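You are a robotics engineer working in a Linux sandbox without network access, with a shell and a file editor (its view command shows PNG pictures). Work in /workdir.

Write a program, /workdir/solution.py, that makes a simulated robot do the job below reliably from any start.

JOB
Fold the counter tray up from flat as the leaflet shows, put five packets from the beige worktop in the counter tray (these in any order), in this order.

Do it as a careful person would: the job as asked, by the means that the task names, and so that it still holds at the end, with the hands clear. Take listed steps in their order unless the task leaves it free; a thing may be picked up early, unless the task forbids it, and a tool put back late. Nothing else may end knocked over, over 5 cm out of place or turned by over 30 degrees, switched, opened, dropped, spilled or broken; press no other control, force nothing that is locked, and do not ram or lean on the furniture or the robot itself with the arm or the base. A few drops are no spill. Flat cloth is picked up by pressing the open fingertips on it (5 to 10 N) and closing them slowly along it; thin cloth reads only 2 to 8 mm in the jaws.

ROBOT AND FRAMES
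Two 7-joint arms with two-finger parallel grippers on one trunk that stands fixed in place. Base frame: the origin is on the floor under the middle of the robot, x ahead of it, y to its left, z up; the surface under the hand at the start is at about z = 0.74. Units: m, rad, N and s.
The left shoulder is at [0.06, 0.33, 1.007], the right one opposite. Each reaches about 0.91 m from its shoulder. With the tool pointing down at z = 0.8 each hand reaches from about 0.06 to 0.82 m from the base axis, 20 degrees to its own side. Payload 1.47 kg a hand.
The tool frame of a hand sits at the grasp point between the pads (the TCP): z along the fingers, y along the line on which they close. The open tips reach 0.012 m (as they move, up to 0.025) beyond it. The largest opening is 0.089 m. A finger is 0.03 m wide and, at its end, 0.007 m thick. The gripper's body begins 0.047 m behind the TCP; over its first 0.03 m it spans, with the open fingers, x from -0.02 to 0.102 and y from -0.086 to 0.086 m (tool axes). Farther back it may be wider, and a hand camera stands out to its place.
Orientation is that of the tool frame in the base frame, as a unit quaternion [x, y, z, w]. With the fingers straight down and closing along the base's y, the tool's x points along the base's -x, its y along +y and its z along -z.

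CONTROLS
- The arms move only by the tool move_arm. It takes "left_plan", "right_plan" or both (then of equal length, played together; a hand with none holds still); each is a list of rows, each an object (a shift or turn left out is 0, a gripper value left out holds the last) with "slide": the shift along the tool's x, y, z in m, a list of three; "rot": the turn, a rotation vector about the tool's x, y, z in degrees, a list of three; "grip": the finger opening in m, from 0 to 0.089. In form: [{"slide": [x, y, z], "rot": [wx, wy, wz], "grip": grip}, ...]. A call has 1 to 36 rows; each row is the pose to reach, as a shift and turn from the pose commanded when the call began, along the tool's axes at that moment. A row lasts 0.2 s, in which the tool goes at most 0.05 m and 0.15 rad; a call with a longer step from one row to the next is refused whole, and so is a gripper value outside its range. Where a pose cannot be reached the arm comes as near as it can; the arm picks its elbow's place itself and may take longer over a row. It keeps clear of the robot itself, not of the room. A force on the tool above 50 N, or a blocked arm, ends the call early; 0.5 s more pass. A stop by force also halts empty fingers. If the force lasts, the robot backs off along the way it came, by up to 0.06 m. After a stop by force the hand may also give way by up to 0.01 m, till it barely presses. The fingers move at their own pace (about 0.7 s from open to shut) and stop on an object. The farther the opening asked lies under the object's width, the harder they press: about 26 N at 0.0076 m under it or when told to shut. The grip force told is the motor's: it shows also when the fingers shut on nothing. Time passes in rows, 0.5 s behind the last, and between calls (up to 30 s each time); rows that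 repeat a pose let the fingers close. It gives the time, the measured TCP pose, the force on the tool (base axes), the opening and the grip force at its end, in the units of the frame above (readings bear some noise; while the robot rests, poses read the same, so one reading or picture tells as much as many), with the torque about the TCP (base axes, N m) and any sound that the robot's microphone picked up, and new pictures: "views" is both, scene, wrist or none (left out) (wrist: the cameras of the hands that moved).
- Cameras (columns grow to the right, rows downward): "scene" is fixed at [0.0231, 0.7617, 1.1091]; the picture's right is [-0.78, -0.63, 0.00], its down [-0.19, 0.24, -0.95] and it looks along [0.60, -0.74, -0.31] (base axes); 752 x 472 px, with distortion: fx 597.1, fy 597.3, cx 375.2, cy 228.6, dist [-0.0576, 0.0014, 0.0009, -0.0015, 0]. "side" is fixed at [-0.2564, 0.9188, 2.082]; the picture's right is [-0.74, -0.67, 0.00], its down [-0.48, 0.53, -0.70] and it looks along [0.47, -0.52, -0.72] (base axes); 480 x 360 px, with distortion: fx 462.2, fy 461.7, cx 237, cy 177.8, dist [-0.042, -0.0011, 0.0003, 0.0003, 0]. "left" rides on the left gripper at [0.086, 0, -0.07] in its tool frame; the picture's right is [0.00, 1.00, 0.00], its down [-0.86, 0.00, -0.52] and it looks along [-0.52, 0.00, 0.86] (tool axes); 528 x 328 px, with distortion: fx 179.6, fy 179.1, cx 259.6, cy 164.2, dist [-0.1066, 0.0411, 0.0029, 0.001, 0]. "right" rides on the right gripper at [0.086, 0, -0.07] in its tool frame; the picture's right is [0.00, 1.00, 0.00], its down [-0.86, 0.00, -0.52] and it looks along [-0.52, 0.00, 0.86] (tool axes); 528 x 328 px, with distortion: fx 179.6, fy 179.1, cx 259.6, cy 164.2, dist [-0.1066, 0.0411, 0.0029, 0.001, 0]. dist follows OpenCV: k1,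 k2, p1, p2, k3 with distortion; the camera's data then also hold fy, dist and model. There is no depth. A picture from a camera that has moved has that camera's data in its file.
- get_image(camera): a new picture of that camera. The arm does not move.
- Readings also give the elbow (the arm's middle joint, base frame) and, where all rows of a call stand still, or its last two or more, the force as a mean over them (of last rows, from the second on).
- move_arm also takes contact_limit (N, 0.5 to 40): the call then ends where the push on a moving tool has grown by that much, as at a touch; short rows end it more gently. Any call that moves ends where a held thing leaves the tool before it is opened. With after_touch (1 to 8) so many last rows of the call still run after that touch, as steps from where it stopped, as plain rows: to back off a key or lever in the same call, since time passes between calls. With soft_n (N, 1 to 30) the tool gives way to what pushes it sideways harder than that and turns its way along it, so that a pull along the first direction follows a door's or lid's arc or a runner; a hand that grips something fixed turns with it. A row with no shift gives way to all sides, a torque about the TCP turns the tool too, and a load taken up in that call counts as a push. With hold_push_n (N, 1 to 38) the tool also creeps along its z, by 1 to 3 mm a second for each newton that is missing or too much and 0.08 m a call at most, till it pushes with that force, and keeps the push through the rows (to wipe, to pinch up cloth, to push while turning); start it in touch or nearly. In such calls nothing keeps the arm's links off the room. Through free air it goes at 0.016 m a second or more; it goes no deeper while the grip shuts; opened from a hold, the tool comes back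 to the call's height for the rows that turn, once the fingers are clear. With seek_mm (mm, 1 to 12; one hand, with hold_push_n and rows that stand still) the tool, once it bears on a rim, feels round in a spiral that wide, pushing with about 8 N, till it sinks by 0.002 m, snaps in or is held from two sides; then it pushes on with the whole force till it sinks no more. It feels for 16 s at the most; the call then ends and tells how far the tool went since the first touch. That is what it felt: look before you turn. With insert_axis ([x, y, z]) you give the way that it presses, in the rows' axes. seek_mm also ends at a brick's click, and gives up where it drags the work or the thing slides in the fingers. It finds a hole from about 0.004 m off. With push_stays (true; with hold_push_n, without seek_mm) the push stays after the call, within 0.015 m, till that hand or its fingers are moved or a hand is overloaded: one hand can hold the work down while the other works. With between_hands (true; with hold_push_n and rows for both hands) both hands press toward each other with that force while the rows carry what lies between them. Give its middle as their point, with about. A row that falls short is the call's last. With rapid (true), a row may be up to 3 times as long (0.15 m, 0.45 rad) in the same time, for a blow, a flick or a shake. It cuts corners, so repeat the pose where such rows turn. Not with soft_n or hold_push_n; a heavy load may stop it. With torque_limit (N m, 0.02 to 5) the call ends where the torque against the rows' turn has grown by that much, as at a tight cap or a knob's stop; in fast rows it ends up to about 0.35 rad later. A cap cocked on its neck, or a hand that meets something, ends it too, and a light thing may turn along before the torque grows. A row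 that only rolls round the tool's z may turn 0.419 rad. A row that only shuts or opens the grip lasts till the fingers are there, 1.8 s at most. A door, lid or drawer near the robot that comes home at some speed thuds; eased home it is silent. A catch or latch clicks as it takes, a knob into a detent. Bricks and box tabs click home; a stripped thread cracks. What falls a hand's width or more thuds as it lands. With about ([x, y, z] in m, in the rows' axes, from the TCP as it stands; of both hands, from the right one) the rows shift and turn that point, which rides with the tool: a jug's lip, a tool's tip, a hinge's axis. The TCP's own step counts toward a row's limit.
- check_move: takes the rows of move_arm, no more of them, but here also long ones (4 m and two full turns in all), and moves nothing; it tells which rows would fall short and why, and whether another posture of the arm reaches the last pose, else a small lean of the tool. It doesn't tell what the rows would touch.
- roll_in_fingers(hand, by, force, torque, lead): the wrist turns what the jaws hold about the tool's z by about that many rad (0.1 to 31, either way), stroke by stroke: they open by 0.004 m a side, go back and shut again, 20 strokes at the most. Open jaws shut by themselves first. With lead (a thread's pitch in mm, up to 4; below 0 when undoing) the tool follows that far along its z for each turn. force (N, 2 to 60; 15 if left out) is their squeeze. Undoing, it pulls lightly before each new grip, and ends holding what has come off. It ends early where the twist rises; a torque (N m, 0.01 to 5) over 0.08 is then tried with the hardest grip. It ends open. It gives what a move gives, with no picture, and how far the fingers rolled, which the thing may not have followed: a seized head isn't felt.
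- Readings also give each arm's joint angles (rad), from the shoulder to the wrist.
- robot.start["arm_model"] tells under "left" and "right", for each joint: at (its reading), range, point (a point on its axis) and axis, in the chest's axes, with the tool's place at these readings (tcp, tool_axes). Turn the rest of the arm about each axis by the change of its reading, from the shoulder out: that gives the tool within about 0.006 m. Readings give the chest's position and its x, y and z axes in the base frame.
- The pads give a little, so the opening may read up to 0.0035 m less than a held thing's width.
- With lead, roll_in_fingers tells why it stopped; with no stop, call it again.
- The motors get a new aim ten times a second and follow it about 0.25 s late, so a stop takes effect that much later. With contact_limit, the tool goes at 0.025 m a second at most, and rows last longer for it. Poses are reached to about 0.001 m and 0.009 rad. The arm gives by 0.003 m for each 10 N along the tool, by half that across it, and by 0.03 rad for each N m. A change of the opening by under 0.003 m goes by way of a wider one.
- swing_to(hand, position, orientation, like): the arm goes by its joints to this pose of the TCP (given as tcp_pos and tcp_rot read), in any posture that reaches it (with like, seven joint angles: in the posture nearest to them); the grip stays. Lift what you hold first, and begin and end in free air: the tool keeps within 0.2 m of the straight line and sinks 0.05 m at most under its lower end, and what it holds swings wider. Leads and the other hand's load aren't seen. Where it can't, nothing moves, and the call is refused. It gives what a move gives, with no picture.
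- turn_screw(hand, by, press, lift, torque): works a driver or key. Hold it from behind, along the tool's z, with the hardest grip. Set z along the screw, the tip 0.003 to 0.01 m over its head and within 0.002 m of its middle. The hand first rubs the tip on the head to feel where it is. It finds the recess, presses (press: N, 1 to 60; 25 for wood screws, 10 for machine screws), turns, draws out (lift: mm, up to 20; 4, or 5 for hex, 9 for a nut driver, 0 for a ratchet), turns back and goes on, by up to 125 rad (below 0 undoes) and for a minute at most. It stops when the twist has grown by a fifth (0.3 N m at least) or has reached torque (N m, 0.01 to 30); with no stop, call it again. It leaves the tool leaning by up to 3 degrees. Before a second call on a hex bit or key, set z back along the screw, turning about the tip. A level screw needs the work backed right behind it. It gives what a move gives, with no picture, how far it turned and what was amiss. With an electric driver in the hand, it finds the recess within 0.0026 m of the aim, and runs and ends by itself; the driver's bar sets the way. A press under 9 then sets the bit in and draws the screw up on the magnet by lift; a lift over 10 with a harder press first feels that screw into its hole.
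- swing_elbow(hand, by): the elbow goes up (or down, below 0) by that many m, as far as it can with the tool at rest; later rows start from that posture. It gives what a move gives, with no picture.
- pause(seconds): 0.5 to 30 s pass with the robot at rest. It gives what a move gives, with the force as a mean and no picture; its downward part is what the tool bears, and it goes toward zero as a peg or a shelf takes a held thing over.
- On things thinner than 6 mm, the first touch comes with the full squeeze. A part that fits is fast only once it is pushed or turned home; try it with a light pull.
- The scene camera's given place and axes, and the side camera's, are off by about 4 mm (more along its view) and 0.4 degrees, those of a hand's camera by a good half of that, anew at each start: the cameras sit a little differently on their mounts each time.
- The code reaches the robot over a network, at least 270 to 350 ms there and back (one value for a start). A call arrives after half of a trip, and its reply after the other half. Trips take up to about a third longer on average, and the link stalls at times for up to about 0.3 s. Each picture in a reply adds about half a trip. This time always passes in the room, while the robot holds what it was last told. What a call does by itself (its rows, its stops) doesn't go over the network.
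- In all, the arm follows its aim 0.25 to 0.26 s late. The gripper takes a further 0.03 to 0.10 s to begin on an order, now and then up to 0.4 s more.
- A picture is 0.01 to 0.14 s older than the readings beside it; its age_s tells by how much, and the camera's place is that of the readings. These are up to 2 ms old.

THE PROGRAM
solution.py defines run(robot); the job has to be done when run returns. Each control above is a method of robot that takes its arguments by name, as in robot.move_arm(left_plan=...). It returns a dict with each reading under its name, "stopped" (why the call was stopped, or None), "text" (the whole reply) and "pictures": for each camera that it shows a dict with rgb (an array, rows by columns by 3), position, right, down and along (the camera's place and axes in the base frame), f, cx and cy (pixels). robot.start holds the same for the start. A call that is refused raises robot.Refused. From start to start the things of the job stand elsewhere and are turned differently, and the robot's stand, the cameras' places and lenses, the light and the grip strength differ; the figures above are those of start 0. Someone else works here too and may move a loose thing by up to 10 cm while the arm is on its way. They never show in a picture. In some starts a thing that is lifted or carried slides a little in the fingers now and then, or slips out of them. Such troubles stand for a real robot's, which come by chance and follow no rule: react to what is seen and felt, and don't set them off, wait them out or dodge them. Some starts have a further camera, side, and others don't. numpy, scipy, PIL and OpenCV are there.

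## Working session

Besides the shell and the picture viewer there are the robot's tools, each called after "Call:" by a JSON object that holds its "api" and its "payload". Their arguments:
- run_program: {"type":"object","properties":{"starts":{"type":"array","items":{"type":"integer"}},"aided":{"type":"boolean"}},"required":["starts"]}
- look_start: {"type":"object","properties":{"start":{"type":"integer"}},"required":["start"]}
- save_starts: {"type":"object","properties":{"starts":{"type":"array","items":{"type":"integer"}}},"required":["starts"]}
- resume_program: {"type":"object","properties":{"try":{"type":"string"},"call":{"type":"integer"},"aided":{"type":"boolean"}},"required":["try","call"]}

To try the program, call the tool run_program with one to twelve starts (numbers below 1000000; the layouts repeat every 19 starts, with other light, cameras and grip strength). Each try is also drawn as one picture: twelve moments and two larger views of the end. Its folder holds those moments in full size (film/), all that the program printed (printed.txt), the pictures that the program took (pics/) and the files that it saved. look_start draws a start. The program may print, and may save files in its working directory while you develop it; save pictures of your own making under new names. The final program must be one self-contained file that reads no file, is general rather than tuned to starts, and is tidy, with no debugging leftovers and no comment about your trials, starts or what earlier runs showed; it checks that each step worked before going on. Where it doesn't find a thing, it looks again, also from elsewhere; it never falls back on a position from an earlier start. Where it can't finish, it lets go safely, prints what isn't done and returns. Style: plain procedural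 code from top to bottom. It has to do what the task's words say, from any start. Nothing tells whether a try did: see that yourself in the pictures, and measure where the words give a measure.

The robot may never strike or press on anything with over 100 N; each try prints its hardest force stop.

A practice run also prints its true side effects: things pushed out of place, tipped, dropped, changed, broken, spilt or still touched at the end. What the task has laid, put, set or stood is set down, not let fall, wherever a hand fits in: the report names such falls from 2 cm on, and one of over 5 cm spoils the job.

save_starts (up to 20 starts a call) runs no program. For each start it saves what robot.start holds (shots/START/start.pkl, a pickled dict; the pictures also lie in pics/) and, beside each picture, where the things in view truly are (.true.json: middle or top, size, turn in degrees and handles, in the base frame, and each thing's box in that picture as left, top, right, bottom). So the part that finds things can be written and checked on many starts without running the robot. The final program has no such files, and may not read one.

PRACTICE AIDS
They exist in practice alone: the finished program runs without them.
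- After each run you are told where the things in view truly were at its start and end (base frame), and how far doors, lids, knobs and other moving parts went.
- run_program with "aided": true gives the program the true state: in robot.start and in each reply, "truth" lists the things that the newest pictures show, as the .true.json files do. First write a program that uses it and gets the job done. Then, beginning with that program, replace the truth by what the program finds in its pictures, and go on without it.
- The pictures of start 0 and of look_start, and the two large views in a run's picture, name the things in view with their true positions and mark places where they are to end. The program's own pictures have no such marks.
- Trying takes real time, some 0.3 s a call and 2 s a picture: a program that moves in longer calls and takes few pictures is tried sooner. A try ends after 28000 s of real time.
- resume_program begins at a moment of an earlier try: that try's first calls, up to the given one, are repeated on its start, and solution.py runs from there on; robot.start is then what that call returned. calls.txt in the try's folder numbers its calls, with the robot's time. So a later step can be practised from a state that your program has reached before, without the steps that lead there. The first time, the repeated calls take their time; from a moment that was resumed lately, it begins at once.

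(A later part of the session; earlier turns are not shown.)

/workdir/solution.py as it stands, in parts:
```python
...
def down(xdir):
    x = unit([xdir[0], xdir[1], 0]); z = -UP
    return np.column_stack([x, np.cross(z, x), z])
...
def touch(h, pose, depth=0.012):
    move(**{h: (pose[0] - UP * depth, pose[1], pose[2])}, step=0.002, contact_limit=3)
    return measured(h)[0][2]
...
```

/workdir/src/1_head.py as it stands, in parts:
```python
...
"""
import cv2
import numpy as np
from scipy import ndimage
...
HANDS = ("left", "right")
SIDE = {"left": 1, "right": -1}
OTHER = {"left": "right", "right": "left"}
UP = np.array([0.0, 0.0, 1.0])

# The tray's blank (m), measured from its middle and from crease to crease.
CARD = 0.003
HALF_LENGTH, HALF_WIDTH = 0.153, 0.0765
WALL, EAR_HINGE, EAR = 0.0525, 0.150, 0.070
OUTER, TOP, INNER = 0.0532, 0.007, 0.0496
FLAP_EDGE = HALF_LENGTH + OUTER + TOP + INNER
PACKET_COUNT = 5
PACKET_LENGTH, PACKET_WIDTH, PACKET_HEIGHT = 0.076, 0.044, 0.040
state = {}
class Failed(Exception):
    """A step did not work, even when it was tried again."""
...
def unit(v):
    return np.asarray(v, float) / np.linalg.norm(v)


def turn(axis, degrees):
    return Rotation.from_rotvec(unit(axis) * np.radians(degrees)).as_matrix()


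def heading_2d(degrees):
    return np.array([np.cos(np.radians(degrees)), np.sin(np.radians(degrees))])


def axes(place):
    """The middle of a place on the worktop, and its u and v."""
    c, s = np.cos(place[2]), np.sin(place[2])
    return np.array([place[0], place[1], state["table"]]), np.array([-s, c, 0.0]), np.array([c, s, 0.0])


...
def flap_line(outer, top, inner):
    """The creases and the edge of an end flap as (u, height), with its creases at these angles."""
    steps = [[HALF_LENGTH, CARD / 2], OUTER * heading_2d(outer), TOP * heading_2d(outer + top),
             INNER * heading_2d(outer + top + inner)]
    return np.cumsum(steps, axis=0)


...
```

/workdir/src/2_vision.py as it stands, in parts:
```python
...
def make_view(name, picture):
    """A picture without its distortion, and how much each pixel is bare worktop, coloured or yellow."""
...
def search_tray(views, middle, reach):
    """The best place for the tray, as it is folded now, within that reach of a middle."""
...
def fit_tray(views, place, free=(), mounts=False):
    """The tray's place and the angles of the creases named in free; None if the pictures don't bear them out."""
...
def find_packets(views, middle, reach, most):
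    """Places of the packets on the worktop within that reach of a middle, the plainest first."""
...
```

```bash
cd /workdir; cat > src/3_motion.py <<'E'

# ---------------------------------------------------------------- moving

def measured(hand):
    reply = state["reply"]
    rotation = Rotation.from_quat(reply[hand + "_tcp_rot"]).as_matrix()
    return np.array(reply[hand + "_tcp_pos"]), rotation, reply[hand + "_finger_gap"]


def force_on(hand):
    return np.array(state["reply"][hand + "_contact_force"])


def tip_length(opening):
    """How far the fingertips reach beyond the TCP."""
    return np.sqrt(0.0549 ** 2 - (opening / 2 - 0.0093) ** 2) - 0.0297


def pointing_down(camera):
    """The tool with its fingers straight down and its camera on that side."""
    x = unit([camera[0], camera[1], 0])
    return np.column_stack([x, np.cross(-UP, x), -UP])


def leaning(way, degrees):
    """The turn that tips the wrist that way."""
    return turn(np.cross(UP, way), degrees)


def tips_at(point, rotation, opening=0.0):
    """The pose with that point midway between the fingertips."""
    return point - rotation[:, 2] * tip_length(opening), rotation, opening


def pad_at(point, rotation, opening, way):
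    """The pose in which the pad of the finger that is farther that way ends at the point."""
    return tips_at(point - rotation[:, 1] * np.sign(rotation[:, 1] @ way) * opening / 2, rotation, opening)


def raised(pose, height):
    return pose[0] + UP * height, pose[1], pose[2]


def opened(pose, opening):
    return pose[0], pose[1], opening


def stretch(hand, pose):
    """How far the wrist is from the shoulder."""
    return np.linalg.norm(pose[0] - WRIST * pose[1][:, 2] - SHOULDER * (1, SIDE[hand], 1), axis=-1)


def jacobian(hand):
    model = state["robot"].start["arm_model"][hand]
    rotation, shift, points, joint_axes = np.eye(3), np.zeros(3), [], []
    for point, axis, at, now in zip(model["point"], model["axis"], model["at"], state["reply"][hand + "_joint angles"]):
        points.append(rotation @ point + shift)
        joint_axes.append(unit(rotation @ axis))
        joint = Rotation.from_rotvec(joint_axes[-1] * (now - at)).as_matrix()
        rotation, shift = joint @ rotation, joint @ (shift - points[-1]) + points[-1]
    return np.vstack([np.cross(joint_axes, rotation @ model["tcp"] + shift - points).T, np.transpose(joint_axes)])


def braced(hand, pose, force, at=None, torque=np.zeros(3)):
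    """The pose to ask for so that the yielding arm stands at pose while the force acts on it at that point."""
    J = jacobian(hand)
    torque = torque if at is None else np.cross(at - pose[0], force)
    give = J @ (JOINT_GIVE * (J.T @ np.r_[force, torque]))
    return pose[0] - give[:3], Rotation.from_rotvec(-give[3:]).as_matrix() @ pose[1], pose[2]


def angle_between(a, b):
    return Rotation.from_matrix(a[1].T @ b[1]).magnitude()


def between(a, b, share):
    rotation = Rotation.from_rotvec(Rotation.from_matrix(a[1].T @ b[1]).as_rotvec() * share).as_matrix()
    return a[0] + share * (b[0] - a[0]), a[1] @ rotation, a[2] + share * (b[2] - a[2])


def short_rows(goals, step):
    """The way from the hands' aims through the goals, cut into rows that the arms accept."""
    rows = []
    for a, b in zip([state["aim"]] + goals, goals):
        count = max(max(np.linalg.norm(b[hand][0] - a[hand][0]) / step, angle_between(a[hand], b[hand]) / 0.14) for hand in b)
        count = max(int(np.ceil(count - 1e-6)), 1)
        rows += [{hand: between(a[hand], b[hand], (i + 1) / count) for hand in b} for i in range(count)]
    return rows


def plan_for(hand, rows):
    position, rotation, opening = state["aim"][hand]
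    plan = []
    for goal in (row[hand] for row in rows):
        plan.append({"slide": (rotation.T @ (goal[0] - position)).tolist(),
                     "rot": Rotation.from_matrix(rotation.T @ goal[1]).as_rotvec(degrees=True).tolist()})
        if abs(goal[2] - opening) > 1e-6:
            plan[-1]["grip"] = opening = float(np.clip(goal[2], 0, 0.089))
    return plan


def take_reply(reply):
    state["reply"] = reply
    state["clicks"] += str(reply.get("heard")).count("click")


def move(ways, step=0.04, **options):
    """Take each hand through its list of poses, both in step. False if something left the fingers on the way."""
    count = max(len(way) for way in ways.values())
    rows = [{hand: way[min(i, len(way) - 1)] for hand, way in ways.items()} for i in range(count)]
    kept = True
    while rows:
        rows = short_rows(rows, step)
        done = min(len(rows), 36)
        plans = {hand + "_plan": plan_for(hand, rows[:done]) for hand in ways}
        take_reply(state["robot"].move_arm(views="none", **plans, **options))
        stopped = state["reply"]["stopped"]
        if stopped:
            done = int((re.findall(r"row (\d+)", stopped) + [done])[0])
        for hand in ways:
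            asked = rows[done - 1][hand]
            felt = braced(hand, measured(hand), force_on(hand), torque=state["reply"][hand + "_torque"])
            astray = np.linalg.norm(felt[0] - asked[0]) > 0.003 or angle_between(felt, asked) > 0.03
            free = np.linalg.norm(force_on(hand)) < 2.5
            state["aim"][hand] = opened(felt, asked[2]) if stopped or options or astray and free else asked
        if stopped and "left the tool" not in stopped:
            raise Failed(stopped)
        if "out of reach" in state["reply"]["text"]:
            raise Failed("a pose was out of reach")
        kept = kept and not stopped
        rows = rows[done:] or (rows[-1:] if stopped else [])
    return kept


def wait(seconds):
    for _ in range(int(np.ceil(seconds / 30))):
        take_reply(state["robot"].pause(seconds=min(seconds, 30)))


def heading_of(hand, rotation):
    """Where the camera stands: 0 is away from the robot, 90 toward the other hand. The wrist turns from -140 to 220."""
    return (140 - SIDE[hand] * np.degrees(np.arctan2(rotation[1, 0], rotation[0, 0]))) % 360 - 140


def travel(goals):
    """Take the hands up, over everything on the worktop and down to their goals."""
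    ways = {}
    for hand, goal in goals.items():
        now = state["aim"][hand]
        a, b = (raised(pose, max(state["table"] + CRUISE - pose[0][2], 0)) for pose in (now, goal))
        if np.linalg.norm((goal[0] - now[0])[:2]) < 0.02 and angle_between(now, goal) < 0.2:
            a = b = now
        spin = SIDE[hand] * (heading_of(hand, now[1]) - heading_of(hand, goal[1]))
        rest = Rotation.from_matrix(goal[1] @ (turn(UP, spin) @ now[1]).T).as_rotvec()
        shares = np.linspace(0, 1, 4) if a is not now else []
        ways[hand] = [(a[0] + t * (b[0] - a[0]), Rotation.from_rotvec(rest * t).as_matrix() @ turn(UP, spin * t) @ now[1],
                       now[2] + t * (goal[2] - now[2])) for t in shares] + [goal]
    kept = move(ways)
    if any(np.linalg.norm(state["aim"][hand][0] - goal[0]) > 1e-6 for hand, goal in goals.items()):
        kept = move({hand: [goal] for hand, goal in goals.items()}) and kept
    return kept


def feel_down(poses):
    """Lower the hands to poses in which they should just touch. Gives how much higher each one does."""
    heights, found = dict.fromkeys(poses, 0.003), {}
    while len(found) < len(poses):
        move({hand: [raised(pose, found.get(hand, heights[hand]))] for hand, pose in poses.items()}, 0.01)
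        for hand in set(poses) - set(found):
            if force_on(hand)[2] > 2.5:
                found[hand] = heights[hand] + force_on(hand)[2] / STIFFNESS
            elif heights[hand] < -0.008:
                raise Failed("the fingers felt nothing under them")
            heights[hand] -= 0.0015
    return found


def press_floor(hand, point, rotation, push):
    """Hold the tray down with the shut fingertips, until that hand is moved again."""
    pose = tips_at(point, rotation)
    travel({hand: raised(pose, 0.004)})
    move({hand: [pose] * 8}, hold_push_n=push, push_stays=True)
    if force_on(hand)[2] < push / 2:
        raise Failed("the holding hand did not reach the tray's floor")
E
python3 - <<'E'
p='/workdir/src/1_head.py'; s=open(p).read()
s=s.replace('import cv2\n','import re\n\nimport cv2\n')
s=s.replace('''UP = np.array([0.0, 0.0, 1.0])
''','''UP = np.array([0.0, 0.0, 1.0])

# The arms: the left shoulder, the wrist's distance behind the TCP and its reach (m), each joint's give
# (rad for each N m), the stiffness along the tool (N/m) and the TCP's height over the worktop on its travels (m).
SHOULDER, WRIST, REACH = np.array([0.06, 0.33, 1.007]), 0.247, 0.705
JOINT_GIVE = np.array([0.75, 1.75, 1.3, 0.75, 4.4, 4.4, 7.0]) / 1000
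STIFFNESS = 7000
CRUISE = 0.125
''')
open(p,'w').write(s)
E
cat > src/4_survey.py <<'E'

# ---------------------------------------------------------------- finding the things

def look(hands=HANDS):
    return [make_view(hand, state["robot"].get_image(camera=hand)["pictures"][hand]) for hand in hands]


def survey():
    """Look at the worktop from several sides: find the blank, the cameras' mounts and the packets."""
    views = [make_view(hand, state["robot"].start["pictures"][hand]) for hand in HANDS]
    rough = search_tray(views, (0.58, 0, 0), (0.2, 0.3, 1.5))
    x, y = np.clip(rough[0] - 0.03, 0.42, 0.52), np.clip(rough[1], -0.1, 0.1)
    views = []
    for camera in (180, 90, 0, -90):
        travel({hand: (np.array([x, y + side * 0.22, state["table"] + 0.2]), pointing_down(heading_2d(-side * camera)), 0.085)
                for hand, side in SIDE.items()})
        views += look()
    state["tray"] = search_tray(views, rough, (0.14, 0.14, 0.5))
    state["packets"] = find_packets(views, (0.58, 0), (0.32, 0.65), PACKET_COUNT)
    found = fit_tray(views, state["tray"], mounts=True)
    if not found:
        raise Failed("the flat tray was not found")
    state["tray"] = found[0]
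    state["packets"] = find_packets(views, (0.58, 0), (0.32, 0.65), PACKET_COUNT)
    return views


def lookout(hand, height=0.17):
    """A pose over the hand's end of the tray from which its camera sees all of it."""
    c, u, _ = axes(state["tray"])
    return c + u * SIDE[hand] * 0.17 + UP * height, pointing_down(u * SIDE[hand]), PAD_OPENING


def locate_tray(free=()):
    """Find the tray anew, and the angles of the creases named in free."""
    for height in (0.17, 0.22, 0.27):
        travel({hand: lookout(hand, height) for hand in HANDS})
        views = look()
        found = fit_tray(views, state["tray"], free) or fit_tray(views, search_tray(views, state["tray"], (0.14, 0.14, 0.6)), free)
        if found:
            state["tray"] = found[0]
            state["folds"].update(found[1])
            return views
    raise Failed("the tray was not found")


def confirm_tray(hands):
    """Look once more just before a touch, and follow a small shift of the tray."""
    found = fit_tray(look(hands), state["tray"])
    if not found or np.abs((found[0] - state["tray"]) * (1, 1, 0.15)).max() > 0.015:
        raise Failed("the tray was not where it had been seen")
    state["tray"] = found[0]
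E
cat > src/5_fold.py <<'E'

# ---------------------------------------------------------------- folding

PAD_OPENING = 0.056
# A pry, stage by stage: the panel's angle, the hand's outward lean (degrees) and the squeeze (N).
WALL_PRY = ((0, 3, 22), (4, 0, 28), (8, -3, 32), (14, -3, 31), (21, -2, 28), (28, 0, 25), (35, 5, 21), (42, 9, 17))
END_PRY = ((0, 5, 14), (5, 2, 16), (10, 0, 17), (15, 0, 17), (25, 0, 15), (35, 0, 13), (45, 0, 11))
# The roll of an end flap: the outer wall's angle, the inner wall's angle to it and the hand's lean (degrees).
ROLL = ((0, 14, 12), (2, 24, 20), (10, 28, 22), (20, 30, 25), (30, 33, 25), (40, 36, 25), (50, 39, 25),
        (60, 43, 20), (70, 48, 20), (80, 54, 15), (88, 60, 10), (90, 75, 7), (90, 94, 5))


def back_hand():
    """The hand that reaches the far wall best."""
    return "left" if axes(state["tray"])[2][1] > 0 else "right"


def pad_pose(hand, out, camera, at, lean, push=(0, 0), side=0, along=0, opening=PAD_OPENING, finger=1):
    """The pose with the outer finger's pad (or the inner one's: finger -1) ending at (out, up) from the tray's middle.

    The wrist leans outward by lean and toward the camera by side; the card pushes on the pad with (out, up) newtons.
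    """
    point = axes(state["tray"])[0] + camera * along + out * at[0] + UP * at[1]
    rotation = leaning(camera, side) @ leaning(out, lean) @ pointing_down(camera)
    return braced(hand, pad_at(point, rotation, opening, out * finger), out * push[0] + UP * push[1], point)


def on_panel(edge, angle, lean, overlap, push):
    """Where a pad ends that bears on a panel with its edge at (out, up), and the force on it."""
    along = heading_2d(max(angle, 90 - lean))
    normal = np.array([along[1], -along[0]])
    at = edge - along * overlap + normal * CARD / 2
    return (at[0], max(at[1], 0.001 + 0.007 * np.sin(np.radians(lean)))), lean, normal * push


def pry(ways, edge, stages, side):
    """Squeeze the flat card between two pads till the panels at its edges buckle, and carry them up."""
    heights = dict.fromkeys(HANDS, 0.0)

    def poses(*steps):
        return {hand: [pad_pose(hand, *ways(hand), (out - push[0] * PAD_GIVE, up + heights[hand]), lean, push, side)
                       for out, up, lean, push in steps] for hand in HANDS}

    def arc(angle, lean, squeeze):
        return (*(WALL * heading_2d(angle) + (edge - WALL, 0)), lean, (squeeze, 0.14 * angle))

    outside = edge + 0.008
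    travel({hand: way[0] for hand, way in poses((outside, 0.09, 4.5, (0, 0))).items()})
    confirm_tray(HANDS)
    move(poses((outside, 0.01, 4.5, (0, 0))))
    heights = feel_down({hand: way[0] for hand, way in poses((outside, 0, 4.5, (0, 0))).items()})
    move(poses((outside, 0, 4.5, (0, 3)), (edge, 0, 4.5, (2, 3)), (edge, 0, stages[0][1], (stages[0][2], 2.5))), 0.004)
    move(poses(*[arc(*stage) for stage in stages[1:]]))
    move(poses(arc(30, 5, 6), arc(15, 5, 0), (outside + 0.003, 0.014, 5, (0, 0)), (outside + 0.003, 0.07, 5, (0, 0))))


def pry_walls():
    def ways(hand):
        _, u, v = axes(state["tray"])
        return v if hand == back else -v, u * SIDE[hand]

    back = back_hand()
    pry(ways, HALF_WIDTH + WALL + 0.001, WALL_PRY, 6)
    state["folds"].update({("wall", side): 15.0 for side in (1, -1)})
    locate_tray([("wall", 1), ("wall", -1)])


def fold_wall(side, top, dwell):
    """One hand holds the floor down. The other bends a long wall over well past upright, as card springs back."""
    hand = back_hand() if side == 1 else OTHER[back_hand()]

    def pose(at, lean, push=(0, 0), tilt=0):
        _, u, v = axes(state["tray"])
        at = (at[0], at[1] + 0.015 * np.sin(np.radians(tilt)))
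        return pad_pose(hand, v * side, u * SIDE[hand], at, lean, push, tilt, 0.018)

    def on_wall(angle, push, gap=0.0):
        edge = (HALF_WIDTH + gap, CARD / 2) + WALL * heading_2d(angle)
        return pose(*on_panel(edge, angle, 14, 0.013, push), np.interp(angle, (15, 90), (4, 16)))

    start = state["folds"]["wall", side]
    c, u, v = axes(state["tray"])
    travel({hand: raised(on_wall(start, 0, 0.01), 0.08)})
    held = -u * SIDE[hand]
    press_floor(OTHER[hand], c + held * 0.035 + UP * CARD, leaning(held, 22) @ pointing_down(held), 28)
    confirm_tray([hand])
    move({hand: [raised(on_wall(start, 0, 0.008), 0.05), on_wall(start, 0, 0.008)]})
    move({hand: [on_wall(angle, 8) for angle in np.linspace(start, top, 14)]}, 0.008)
    wait(dwell)
    move({hand: [on_wall(angle, 0) for angle in np.linspace(top, 70, 6)] + [raised(on_wall(70, 0, 0.005), 0.06)]})
    state["folds"]["wall", side] = 85.0
    locate_tray([("wall", side)])


def fold_ears(hand, top, dwell):
    """One hand holds the floor down. The other's shut fingers sweep both ears of its end in, past square."""
    c, u, v = axes(state["tray"])
    end = u * SIDE[hand]
    travel({hand: tips_at(c + end * 0.2 + UP * 0.11, pointing_down(end))})
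    press_floor(OTHER[hand], c - end * 0.1 + UP * CARD, pointing_down(-end), 22)
    for side in (1, -1):
        confirm_tray([hand])
        c, u, v = axes(state["tray"])
        end, out = u * SIDE[hand], v * side
        crease = c + end * EAR_HINGE + out * (HALF_WIDTH + 0.03 * heading_2d(state["folds"]["wall", side])[0])

        def on_ear(angle, push=0.0, gap=0.0):
            cos, sin = heading_2d(angle)
            normal = end * sin + out * cos
            point = crease + (end * cos - out * sin) * 0.04 + UP * 0.025
            point = point + normal * (0.015 * abs(sin) + 0.009 * abs(cos) + CARD / 2 + gap)
            return braced(hand, tips_at(point, pointing_down(end)), normal * push, point)

        travel({hand: on_ear(-10, gap=0.012)})
        move({hand: [on_ear(angle, 2) for angle in np.linspace(0, top, 11)]})
        wait(dwell)
        move({hand: [on_ear(angle) for angle in np.linspace(top, 72, 6)] + [raised(on_ear(72), 0.085)]})
        state["folds"]["ear", side, SIDE[hand]] = 86.0
    locate_tray()


def pry_ends():
    def ways(hand):
        _, u, v = axes(state["tray"])
        return u * SIDE[hand], v

    pry(ways, FLAP_EDGE - 0.0005, END_PRY, 0)
    state["folds"].update({("inner", end): 13.0 for end in (1, -1)})
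    locate_tray([("inner", 1), ("inner", -1)])


def roll_end(hand):
    """One hand holds the floor down. The other raises its end's flap, rolls it over the ears and pinches it home."""
    end = SIDE[hand]

    def pose(at, lean=0, push=(0, 0), **fingers):
        _, u, v = axes(state["tray"])
        return pad_pose(hand, u * end, v, at, lean, push, **fingers)

    def on_flap(outer, inner, lean, **fingers):
        return pose(*on_panel(flap_line(outer, inner / 2, inner / 2)[3], outer + inner, lean, 0.012, 5), **fingers)

    def astride(gap, height, room=0.0):
        return pose((HALF_LENGTH - 0.0085 - gap, height), opening=gap + 0.01 + room, finger=-1)

    c, u, v = axes(state["tray"])
    travel({hand: pose((FLAP_EDGE + 0.01, 0.09), 8)})
    press_floor(OTHER[hand], c - u * end * 0.1 + UP * CARD, pointing_down(-u * end), 22)
    confirm_tray([hand])
    move({hand: [pose((FLAP_EDGE + 0.009, 0.05), 8), pose((FLAP_EDGE + 0.008, 0.002), 8)]})
    move({hand: [on_flap(*stage) for stage in ROLL]}, 0.006)
    move({hand: [on_flap(90, 94, 4, opening=opening) for opening in np.linspace(0.05, 0, 10)]})
    move({hand: [on_flap(90, 94, -3, opening=opening, finger=-1) for opening in np.linspace(0.006, 0.056, 9)]})
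    move({hand: [astride(0.034, 0.048, 0.012), astride(0.034, 0.04, 0.008), astride(0.032, 0.026, 0.004), astride(0.03, 0.008)]}, 0.004)
    move({hand: [astride(gap, 0.006) for gap in np.linspace(0.024, 0, 5)]}, 0.004)
    pinch = state["aim"][hand]
    move({hand: [opened(pinch, 0), opened(pinch, 0)]})
    move({hand: [opened(pinch, 0.03), opened(pinch, 0.03), raised(opened(pinch, 0.03), 0.08)]})
    c, u, v = axes(state["tray"])
    top = tips_at(c + u * end * (HALF_LENGTH - 0.006) + UP * 0.056, pointing_down(v))
    move({hand: [raised(top, 0.03)] * 4 + [raised(top, 0.008)]})
    for depth in (0.002, 0.006, 0.010):
        move({hand: [raised(top, -depth)]}, 0.003)
    wait(5)
    state["folds"].update({(crease, end): 90.0 for crease in ("outer", "top", "inner")})
    locate_tray()
E
cat > src/7_main.py <<'E'

# ---------------------------------------------------------------- the job

def begin(robot):
    folds = {("wall", side): 0.0 for side in (1, -1)}
    folds.update({("ear", side, end): 0.0 for side in (1, -1) for end in (1, -1)})
    folds.update({(crease, end): 0.0 for crease in ("outer", "top", "inner") for end in (1, -1)})
    state.update(robot=robot, reply=robot.start, table=0.74, mount={hand: np.zeros(6) for hand in HANDS},
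                 beige={}, folds=folds, packets=[], clicks=0)
    state["aim"] = {hand: measured(hand) for hand in HANDS}
E
sed -i 's/^STIFFNESS = 7000/STIFFNESS, PAD_GIVE = 7000, 0.00013/' src/1_head.py
cat > dev/hooks.py <<'E'

# ======================================================== dev hooks
import sys, pickle, base64, time as _time
np.set_printoptions(precision=1, suppress=True, linewidth=250)
_LOG = open('log.txt', 'w')
D = dict(calls=0, truth={}, packets=[], verbose=True, scene=False, seen=set())
def log(*a): print(*a, file=_LOG, flush=True)
def _wrap(a): return (a + np.pi / 2) % np.pi - np.pi / 2
def _note(r):
    tr = r.get('truth')
    if not tr: return
    if isinstance(tr, dict): tr = tr.get('things', tr)
    for t in tr:
        if t['name'] == 'packet': D['packets'] = [p for p in D['packets'] if np.hypot(p['centre'][0] - t['centre'][0], p['centre'][1] - t['centre'][1]) > 0.03] + [t]
        else: D['truth'][t['name']] = t
def _pl(t): return np.array([t['centre'][0], t['centre'][1], _wrap(np.radians(t['yaw'] - 90))])
def _err(a, b): return np.r_[(a[:2] - b[:2]) * 1000, np.degrees(_wrap(a[2] - b[2]))]
def true_folds():
    T = D['truth']
    if 'counter tray' not in T: return {}
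    c, u, v = axes(_pl(T['counter tray'])); f = {}
    for n, t in T.items():
        if 'now' not in t: continue
        d = np.array(t['pivot']) - c; e, s = int(np.sign(d @ u)), int(np.sign(d @ v))
        k = ('ear', s, e) if 'ear' in n else ('outer', e) if 'outer' in n else ('inner', e) if 'inner' in n else ('top', e) if 'top' in n else ('wall', s)
        f[k] = t['now']
    return f
def angles():
    f = true_folds()
    if not f: return ''
    g = lambda *k: '%.0f' % f[k] if k in f else '?'
    return 'W %s %s | ' % (g('wall', 1), g('wall', -1)) + ' | '.join('%s E %s %s F %s %s %s' % (n, g('ear', 1, e), g('ear', -1, e), g('outer', e), g('top', e), g('inner', e)) for n, e in (('L', 1), ('R', -1))) + (' tilt %s' % D['truth']['counter tray']['tilt'] if D['truth']['counter tray']['tilt'] else '')
def tray_err():
    return str(_err(state['tray'], _pl(D['truth']['counter tray']))) if 'counter tray' in D['truth'] and 'tray' in state else ''
class Spy:
    def __init__(s, robot): s._r = robot; s.start = robot.start; s.Refused = robot.Refused; _note(robot.start)
    def __getattr__(s, n):
        f = getattr(s._r, n)
        def g(**kw):
            r = f(**kw); D['calls'] += 1; _note(r)
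            if r.get('heard'): log('      heard', r['heard'])
            if r.get('stopped'): log('      STOP', D['calls'], r['stopped'][:130])
            if n != 'check_move' and 'out of reach' in r.get('text', ''): log('      REACH', [l for l in r['text'].split('\n') if 'out of reach' in l][0][:220])
            return r
        return g
_move = move
def move(ways, step=0.04, **options):
    fr = sys._getframe(1); who = '%s:%d' % (fr.f_code.co_name, fr.f_lineno - fr.f_code.co_firstlineno)
    try: return _move(ways, step, **options)
    finally:
        if D['verbose'] and fr.f_code.co_name not in ('travel', 'feel_down'):
            if D['scene']: state['robot'].get_image(camera='scene')
            c, u, v = axes(state['tray']) if 'tray' in state else (0, np.eye(3)[1], np.eye(3)[0]); B = np.array([u, v, UP])
            log('   %d %s' % (D['calls'], who), ' | '.join('%s e%s f%s g%.0f' % (h[0], B @ (measured(h)[0] - ways[h][-1][0]) * 1000 if h in ways else '', np.round(B @ force_on(h)).astype(int), measured(h)[2] * 1000) for h in HANDS if h in ways or np.linalg.norm(force_on(h)) > 3).replace('  ', ' ').replace('[ ', '['), angles() if D['scene'] else '')
def _logged(name, after):
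    f = globals()[name]
    def g(*a, **k):
        r = f(*a, **k); after(r, *a, **k); return r
    globals()[name] = g
_logged('locate_tray', lambda r, free=(): log('  located', D['calls'], np.round(state['tray'] * (1000, 1000, 57.3)).astype(int), 'err', tray_err(), ' '.join('%s=%.0f' % (''.join(map(str, k)), state['folds'][k]) for k in free), '||', angles()))
_logged('confirm_tray', lambda r, hands: log('  confirmed err', tray_err()))
_logged('feel_down', lambda r, poses: log('  felt', {h[0]: round(1000 * x, 1) for h, x in r.items()}))
def packet_errs():
    return [np.round(min((_err(q, _pl(t)) for t in D['packets']), key=lambda e: np.hypot(*e[:2]))).astype(int) for q in state['packets']] if D['packets'] else len(state['packets'])
_logged('survey', lambda r: log('survey', np.round(state['tray'] * (1000, 1000, 57.3)).astype(int), 'err', tray_err(), 'mounts', *[m * 1000 for m in state['mount'].values()], 'packets', *np.atleast_1d(packet_errs())))
def checkpoint(name):
    log('== %s call %d t=%.0f' % (name, D['calls'], state['reply']['time']))
    pickle.dump((D['calls'], {k: v for k, v in state.items() if k not in ('robot', 'reply')}), open('cp_%d.pkl' % D['calls'], 'wb'))
_begin = begin
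def begin(robot):
    _begin(Spy(robot))
    if 'SAVED' in globals():
        D['calls'], saved = pickle.loads(base64.b64decode(SAVED)); state.update(saved)
        state['reply'] = state['robot'].pause(seconds=0.5)
E
cat > dev/mk.sh <<'E'
# mk.sh test.py [checkpoint.pkl]
cd /workdir; cat src/*.py dev/hooks.py $1 > solution.py
if [ -n "$2" ]; then python3 -c "
import base64,sys; print('SAVED = %r' % base64.b64encode(open('$2','rb').read()))" >> solution.py; fi
python3 -c "import ast; ast.parse(open('solution.py').read())"
E
cat > dev/lg.sh <<'E'
# lg.sh [n runs] [grep pattern]
for d in $(ls -d /workdir/runs/* | tail -${1:-1}); do echo "## $d"; grep -E "${2:-.}" $d/log.txt | sed -E 's/\[ +/[/g; s/([^ ]) +/\1 /g' | cut -c1-250; tail -4 $d/printed.txt | cut -c1-250; done
E
cat > dev/t1.py <<'E'
def run(robot):
    begin(robot); D['scene'] = True
    survey(); locate_tray(); checkpoint('surveyed')
    pry_walls(); checkpoint('pried')
    fold_wall(1, 143, 30); fold_wall(-1, 143, 30); checkpoint('walls')
    fold_ears('left', 152, 5); fold_ears('right', 152, 5); checkpoint('ears')
    pry_ends(); checkpoint('ends pried')
    roll_end('left'); checkpoint('left'); roll_end('right'); checkpoint('right')
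E
sh dev/mk.sh dev/t1.py
```

```text
(no output)
```

Call:
{"api": "run_program", "payload": {"starts": [10], "aided": true}}

```text
start 10: the program ran to its end; ended at 418 s after 201 calls; force stops 0; side effects: none; picture: runs/035_start10/film.png
truly, at the start (base frame, m): counter tray middle [0.509, -0.016, 0.741], turned 104.0 degrees; packet middle [0.417, 0.362, 0.76], turned -96.0 degrees; counter tray inside top [0.505, -0.016, 0.743], turned 104.0 degrees; packet middle [0.512, 0.327, 0.76], turned -85.0 degrees; packet middle [0.624, -0.371, 0.76], turned -84.0 degrees; packet middle [0.706, 0.231, 0.76], turned -80.0 degrees; packet middle [0.433, -0.336, 0.76], turned -100.0 degrees; counter tray right inner wall middle [0.453, 0.217, 0.741], turned to 0.0 degrees (shut 90.0, open 0.0); counter tray right wall top middle [0.46, 0.188, 0.741], turned to 0.0 degrees (shut 90.0, open 0.0); counter tray right outer wall middle [0.467, 0.159, 0.741], turned to 0.0 degrees (shut 90.0, open 0.0); counter tray right front ear middle [0.565, 0.187, 0.741], turned to 0.0 degrees (shut 90.0, open 0.0); counter tray left back ear middle [0.453, -0.219, 0.741], turned to 0.0 degrees (shut 90.0, open 0.0); counter tray left outer wall middle [0.551, -0.191, 0.741], turned to 0.0 degrees (shut 90.0, open 0.0); counter tray right back ear middle [0.367, 0.14, 0.741], turned to 0.0 degrees (shut 90.0, open 0.0); counter tray back wall middle [0.409, -0.04, 0.741], turned to 0.0 degrees (shut 90.0, open 0.0); counter tray left wall top middle [0.558, -0.22, 0.741], turned to 0.0 degrees (shut 90.0, open 0.0)
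truly, at the end (base frame, m): counter tray middle [0.518, -0.024, 0.741], turned 105.0 degrees; packet middle [0.417, 0.362, 0.76], turned -96.0 degrees; counter tray inside top [0.514, -0.025, 0.743], turned 105.0 degrees; packet middle [0.512, 0.327, 0.76], turned -85.0 degrees; packet middle [0.624, -0.371, 0.76], turned -84.0 degrees; packet middle [0.706, 0.231, 0.76], turned -80.0 degrees; packet middle [0.433, -0.336, 0.76], turned -100.0 degrees; counter tray right inner wall middle [0.472, 0.142, 0.812], turned to 50.4 degrees (shut 90.0, open 0.0); counter tray left inner wall middle [0.568, -0.207, 0.81], turned to 19.4 degrees (shut 90.0, open 0.0); counter tray right wall top middle [0.468, 0.155, 0.788], turned to 19.6 degrees (shut 90.0, open 0.0); counter tray left wall top middle [0.569, -0.21, 0.781], turned to 37.8 degrees (shut 90.0, open 0.0); counter tray left front ear middle [0.603, -0.16, 0.771], turned to 83.2 degrees (shut 90.0, open 0.0); counter tray right back ear middle [0.431, 0.108, 0.774], turned to 89.2 degrees (shut 90.0, open 0.0); counter tray right front ear middle [0.521, 0.135, 0.771], turned to 85.7 degrees (shut 90.0, open 0.0); counter tray left back ear middle [0.511, -0.182, 0.774], turned to 89.3 degrees (shut 90.0, open 0.0); counter tray right outer wall middle [0.473, 0.139, 0.763], turned to 53.5 degrees (shut 90.0, open 0.0)
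truly, parts that move: counter tray right inner wall turns from 90 (shut) to 0 (open) degrees: 0 at the start, 0 to 86.5 on the way, 50.4 at the end; counter tray right wall top turns from 90 (shut) to 0 (open) degrees: 0 at the start, 0 to 42.7 on the way, 19.6 at the end; counter tray right outer wall turns from 90 (shut) to 0 (open) degrees: 0 at the start, -0.1 to 96.5 on the way, 53.5 at the end; counter tray right front ear turns from 90 (shut) to 0 (open) degrees: 0 at the start, -4.6 to 149.2 on the way, 85.7 at the end; counter tray left back ear turns from 90 (shut) to 0 (open) degrees: 0 at the start, 0 to 152.6 on the way, 89.3 at the end; counter tray left outer wall turns from 90 (shut) to 0 (open) degrees: 0 at the start, -0.1 to 93.9 on the way, 42.1 at the end; counter tray right back ear turns from 90 (shut) to 0 (open) degrees: 0 at the start, 0 to 151.9 on the way, 89.2 at the end; counter tray back wall turns from 90 (shut) to 0 (open) degrees: 0 at the start, 0 to 129.6 on the way, 77.2 at the end
```

```bash
cd /workdir; sh dev/lg.sh
```

```text
## /workdir/runs/035_start10
survey [509 -16 13] err [-0.3 -0.4 -0.6] mounts [0.2 1. -4.1 -1.3 -1.4 -1.1] [-1.7 0.2 3.3 2.6 1.5 3.3] packets [2 0 0] [2 -2 -1] [-5 -2 0] [-3 -2 1] [0 1 1]
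  located 15 [509 -16 13] err [-0.2 -0.1 -0.5] || W ? 0 | L E 0 0 F 0 0 0 | R E 0 0 F 0 0 0
== surveyed call 15 t=21
  confirmed err [0.2 -0.6 -0.6]
   20 pry:14 l e[-0. 0.7 -0.8] f[0 0 1] g56 | r e[-0.9 -0.2 -1.3] f[0 0 -1] g56 W 0 0 | L E 0 0 F 0 0 0 | R E 0 0 F 0 0 0
  felt {'r': np.float64(1.9), 'l': np.float64(0.4)}
   25 pry:16 l e[4.6 16.8 10.3] f[2 18 8] g60 | r e[-1. -11.7 -6.8] f[-1 -17 0] g59 W 0 0 | L E 0 0 F 0 0 0 | R E 0 0 F 0 -0 0
   27 pry:17 l e[6.6 14.4 5.7] f[3 16 3] g59 | r e[-1. -7.8 -2.2] f[-1 -16 6] g59 W 33 44 | L E 0 0 F 0 0 0 | R E 0 0 F 0 -0 0
   29 pry:18 l e[-0. 0.5 -0.7] f[0 0 0] g56 | r e[-0.6 -0.6 -0.7] f[-1 -1 0] g56 W 12 16 | L E 0 0 F 0 0 0 | R E 0 0 F 0 -0 0
  located 32 [507 -16 14] err [0.1 -0.2 -0.1] wall1=12 wall-1=16 || W 12 16 | L E 0 0 F 0 -0 -0 | R E 0 0 F 0 -0 -0
== pried call 32 t=42
   36 press_floor:4 r e[-0.1 3.1 5. ] f[-4 -9 28] g0 W 12 16 | L E 0 0 F 0 -0 -0 | R E 0 0 F 0 -0 -0
  confirmed err [1.8 -0.9 -0.4]
   39 fold_wall:19 l e[0.4 -0.3 -0.2] f[0 0 0] g56 | r e f[-3 -9 27] g0 W 12 16 | L E 0 0 F 0 -0 -0 | R E 0 0 F 0 -0 -0
   41 fold_wall:20 l e[-2.4 5.2 8.3] f[-2 4 10] g57 | r e f[-3 -9 28] g0 W 136 16 | L E -2 0 F 0 -0 -0 | R E -2 -0 F 0 -0 -0
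   44 fold_wall:22 l e[-0.4 -0.1 -1.2] f[-1 0 2] g56 | r e f[-3 -8 28] g0 W 82 16 | L E -1 0 F 0 -0 -0 | R E -1 -0 F 0 -0 -0
  located 48 [508 -14 15] err [-0.3 -0.7 -0.2] wall1=80 || W 82 16 | L E -1 0 F 0 -0 -0 | R E -1 -0 F 0 -0 -0
   52 press_floor:4 l e[-3.5 4.4 4.8] f[7 -5 26] g0 W 81 16 | L E -1 -0 F 0 -0 -0 | R E -1 -0 F 0 -0 -0
  confirmed err [-1.2 -0.2 -0.2]
   55 fold_wall:19 l e f[6 -4 27] g0 | r e[-0.1 -0.9 1.1] f[-1 0 0] g56 W 81 16 | L E -1 -0 F 0 -0 -0 | R E -1 -0 F 0 -0 -0
   57 fold_wall:20 l e f[5 0 28] g0 | r e[1.6 -1. 4.3] f[1 -4 8] g57 W 81 128 | L E -1 -0 F 0 -0 -0 | R E -1 -0 F 0 -0 -0
   60 fold_wall:22 l e f[4 0 29] g0 | r e[-0.3 -0.3 -0.1] f[0 -1 0] g56 W 81 77 | L E -1 -0 F 0 -0 -0 | R E -1 -0 F 0 -0 -0
  located 64 [509 -17 16] err [0.2 -0.5 -0.3] wall-1=75 || W 81 77 | L E -1 -0 F 0 -0 -0 | R E -1 -0 F 0 -0 -0
== walls call 64 t=154
   68 press_floor:4 r e[0.1 2. -0.4] f[-1 -9 23] g0 W 81 77 | L E -1 -0 F 0 -0 -0 | R E -1 -0 F 0 -0 -0
  confirmed err [-1.2 1.3 -0.3]
   72 fold_ears:20 l e[-0. -0.2 0.1] f[0 -1 1] g0 | r e f[-2 -7 23] g0 W 77 77 | L E 149 -0 F 0 -0 -0 | R E -1 -0 F 0 -0 -0
   75 fold_ears:22 l e[-1.1 -0.9 -0.8] f[0 0 0] g0 | r e f[-2 -5 22] g0 W 77 77 | L E 88 -0 F 0 -0 -0 | R E -1 -0 F 0 -0 -0
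  confirmed err [0.1 1.7 -0.2]
   79 fold_ears:20 l e[-0.4 -0.4 -0. ] f[0 0 0] g0 | r e f[-1 -6 22] g0 W 77 74 | L E 88 152 F 0 -0 -0 | R E -1 -0 F 0 -0 -0
   82 fold_ears:22 l e[-0. -0. -0.3] f[-1 1 0] g0 | r e f[-1 -6 23] g0 W 77 74 | L E 88 89 F 0 -0 -0 | R E -1 -0 F 0 -0 -0
  located 86 [511 -16 16] err [-0.2 -0.5 -0.5] || W 77 74 | L E 88 89 F 0 -0 -0 | R E -1 -0 F 0 -0 -0
   90 press_floor:4 l e[-0.9 0.5 -0.4] f[5 -6 23] g0 W 77 74 | L E 88 89 F 0 -0 -0 | R E -1 -0 F 0 -0 -0
  confirmed err [-1.5 -2.1 -0.1]
   94 fold_ears:20 l e f[3 -5 22] g0 | r e[-0.9 0.1 -1. ] f[0 0 0] g0 W 77 74 | L E 88 89 F 0 -0 -0 | R E 148 -0 F 0 -0 -0
   97 fold_ears:22 l e f[4 -5 21] g0 | r e[0.4 -0.2 -0.4] f[1 0 0] g0 W 77 74 | L E 88 89 F 0 -0 -0 | R E 87 -0 F 0 -0 -0
  confirmed err [-0.7 -1.9 -0. ]
   101 fold_ears:20 l e f[4 -3 22] g0 | r e[-0.1 0.2 -1.5] f[-1 1 0] g0 W 77 74 | L E 88 89 F 0 -0 -0 | R E 87 152 F 0 -0 -0
   104 fold_ears:22 l e f[3 -4 21] g0 | r e[0.2 -0. -2.3] f[0 1 0] g0 W 77 74 | L E 88 89 F 0 -0 -0 | R E 87 90 F 0 -0 -0
  located 108 [511 -15 16] err [0.4 -0.7 -0.1] || W 77 74 | L E 88 89 F 0 -0 -0 | R E 87 89 F 0 -0 -0
== ears call 108 t=243
  confirmed err [1.3 -1.2 -0.2]
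   113 pry:14 l e[-1.7 0.4 0.2] f[0 0 0] g56 | r e[0.3 0.5 -0.7] f[0 1 0] g56 W 77 74 | L E 88 89 F 0 -0 -0 | R E 87 89 F 0 -0 -0
  felt {'l': np.float64(-0.8), 'r': np.float64(-1.0)}
   119 pry:16 l e[7.1 0.2 -0.6] f[15 -1 2] g59 | r e[-12.5 1.8 2.8] f[-15 1 4] g58 W 77 74 | L E 88 89 F 0 0 0 | R E 87 89 F -0 -0 0
   121 pry:17 l e[4.5 1.5 1.5] f[11 0 7] g59 | r e[-9.5 2.2 4.9] f[-12 1 9] g58 W 77 74 | L E 88 89 F -0 13 34 | R E 87 89 F -0 13 32
   123 pry:18 l e[-1.2 -0.2 -1. ] f[0 0 0] g56 | r e[0.6 -0.7 -0.6] f[0 1 0] g56 W 77 74 | L E 88 89 F -0 1 14 | R E 87 89 F -0 0 12
  located 126 [511 -16 16] err [-0.7 -0. -0.2] inner1=14 inner-1=6 || W 77 74 | L E 88 89 F -0 1 14 | R E 87 89 F -0 0 12
== ends pried call 126 t=267
   130 press_floor:4 r e[0.8 4.7 -0.4] f[-1 -5 22] g0 W 77 74 | L E 88 89 F 0 1 14 | R E 87 89 F 0 0 12
  confirmed err [1.4 1.1 0. ]
   133 roll_end:18 l e[-1.6 0.5 -0.3] f[1 1 0] g56 | r e f[-1 -5 22] g0 W 77 74 | L E 88 89 F 0 1 14 | R E 87 89 F 0 0 12
   136 roll_end:19 l e[-0.3 0.5 6.1] f[5 -2 11] g58 | r e f[-1 -5 21] g0 W 77 74 | L E 122 113 F 96 37 38 | R E 87 89 F 0 0 12
   138 roll_end:20 l e[-5.2 1. 6.1] f[-2 -1 8] g0 | r e f[0 -3 21] g0 W 77 74 | L E 116 113 F 95 37 45 | R E 87 89 F 0 0 12
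   140 roll_end:21 l e[-3.3 1.1 3.8] f[-3 0 5] g57 | r e f[0 -4 22] g0 W 77 74 | L E 111 113 F 94 37 49 | R E 87 89 F 0 0 12
   142 roll_end:22 l e[3.2 2.2 6.9] f[11 0 16] g47 | r e f[0 -3 22] g0 W 77 74 | L E 100 100 F 92 32 65 | R E 87 89 F 0 0 12
   144 roll_end:23 l e[-4.2 2.5 7.8] f[-2 2 13] g44 | r e f[-1 -3 22] g0 W 77 74 | L E 88 88 F 83 32 78 | R E 87 89 F 0 0 12
   146 roll_end:25 l e[-4. 2.5 7.5] f[-2 2 11] g44 | r e f[-1 -4 21] g0 W 77 74 | L E 88 88 F 83 32 80 | R E 87 89 F 0 0 12
      STOP 147 stopped in row 4 (left hand): the held thing left the tool; the commanded pose is now the measured one
   149 roll_end:26 l e[-0.3 0.5 -2.5] f[1 -1 0] g30 | r e f[0 -4 23] g0 W 77 74 | L E 88 89 F 66 24 59 | R E 86 89 F 0 0 12
   151 roll_end:29 l e[-1.2 1. -1.1] f[-1 0 4] g0 | r e f[-1 -4 22] g0 W 77 74 | L E 88 90 F 59 32 77 | R E 86 89 F 0 0 12
   153 roll_end:31 l e[-2.4 1. 1.8] f[-1 -1 9] g0 | r e f[-1 -3 22] g0 W 77 74 | L E 87 93 F 59 34 86 | R E 86 89 F 0 0 12
   155 roll_end:31 l e[-2.5 1.4 4.8] f[2 -3 18] g0 | r e f[-1 -3 22] g0 W 77 74 | L E 87 93 F 59 34 86 | R E 86 89 F 0 0 12
   157 roll_end:31 l e[-2.8 1.4 8.6] f[5 -4 28] g0 | r e f[0 -1 21] g0 W 77 74 | L E 88 94 F 60 34 86 | R E 86 89 F 0 0 12
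  located 165 [517 -23 16] err [0.2 -1.3 -0.1] || W 77 74 | L E 86 89 F 54 20 50 | R E 86 89 F 0 0 12
== left call 165 t=344
   169 press_floor:4 l e[-3. 0.2 -0.5] f[6 -3 22] g0 W 82 77 | L E 86 89 F 54 20 50 | R E 86 89 F 0 0 12
  confirmed err [1.5 -1.1 -0.3]
   172 roll_end:18 l e f[5 -2 22] g0 | r e[1.8 -0.7 0.3] f[0 -1 0] g56 W 82 77 | L E 86 89 F 54 20 50 | R E 86 89 F 0 0 12
   175 roll_end:19 l e f[5 -1 21] g0 | r e[-0.8 0.1 5.9] f[-2 -3 10] g57 W 82 77 | L E 86 89 F 54 20 50 | R E 122 108 F 94 46 37
   177 roll_end:20 l e f[5 -2 21] g0 | r e[3.6 0.7 3.8] f[2 1 5] g0 W 82 77 | L E 86 89 F 54 20 50 | R E 98 106 F 92 49 42
   179 roll_end:21 l e f[4 -4 23] g0 | r e[1.5 0.1 2.3] f[1 -1 4] g58 W 82 77 | L E 86 89 F 54 20 50 | R E 87 84 F 50 57 44
   181 roll_end:22 l e f[3 -2 21] g0 | r e[2.1 1.7 6.6] f[0 -2 11] g45 W 82 77 | L E 86 89 F 54 20 50 | R E 92 106 F 67 66 43
   183 roll_end:23 l e f[3 -1 20] g0 | r e[1.7 1.9 7.6] f[-1 -3 12] g44 W 82 77 | L E 86 89 F 54 20 50 | R E 83 91 F 52 72 43
   185 roll_end:25 l e f[3 -2 21] g0 | r e[1.3 1.9 7.1] f[-1 -1 10] g44 W 82 77 | L E 86 89 F 54 20 50 | R E 84 91 F 51 74 41
      STOP 186 stopped in row 4 (right hand): the held thing left the tool; the commanded pose is now the measured one
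   188 roll_end:26 l e f[4 -3 21] g0 | r e[-0.7 -0.8 -0.6] f[-1 0 1] g30 W 82 77 | L E 86 89 F 54 20 50 | R E 83 90 F 52 38 19
   190 roll_end:29 l e f[3 -1 22] g0 | r e[-0.5 -0.5 -0.2] f[0 0 0] g0 W 82 77 | L E 86 89 F 54 20 50 | R E 83 90 F 42 38 19
   192 roll_end:31 l e f[4 -2 22] g0 | r e[-0.8 -0.6 -0.9] f[0 1 0] g0 W 82 77 | L E 86 89 F 54 20 50 | R E 83 90 F 42 38 19
   194 roll_end:31 l e f[3 -1 22] g0 | r e[-0.6 0.5 0.7] f[0 1 2] g0 W 82 77 | L E 86 89 F 54 20 50 | R E 83 90 F 42 38 19
   196 roll_end:31 l e f[2 -1 22] g0 | r e[-0.3 1.2 1.4] f[0 4 5] g0 W 82 77 | L E 86 89 F 54 20 50 | R E 83 90 F 42 38 19
  located 201 [513 -7 15] err [-5.4 17.5 0.2] || W 82 77 | L E 86 89 F 54 20 50 | R E 83 89 F 42 38 19
== right call 201 t=417
```

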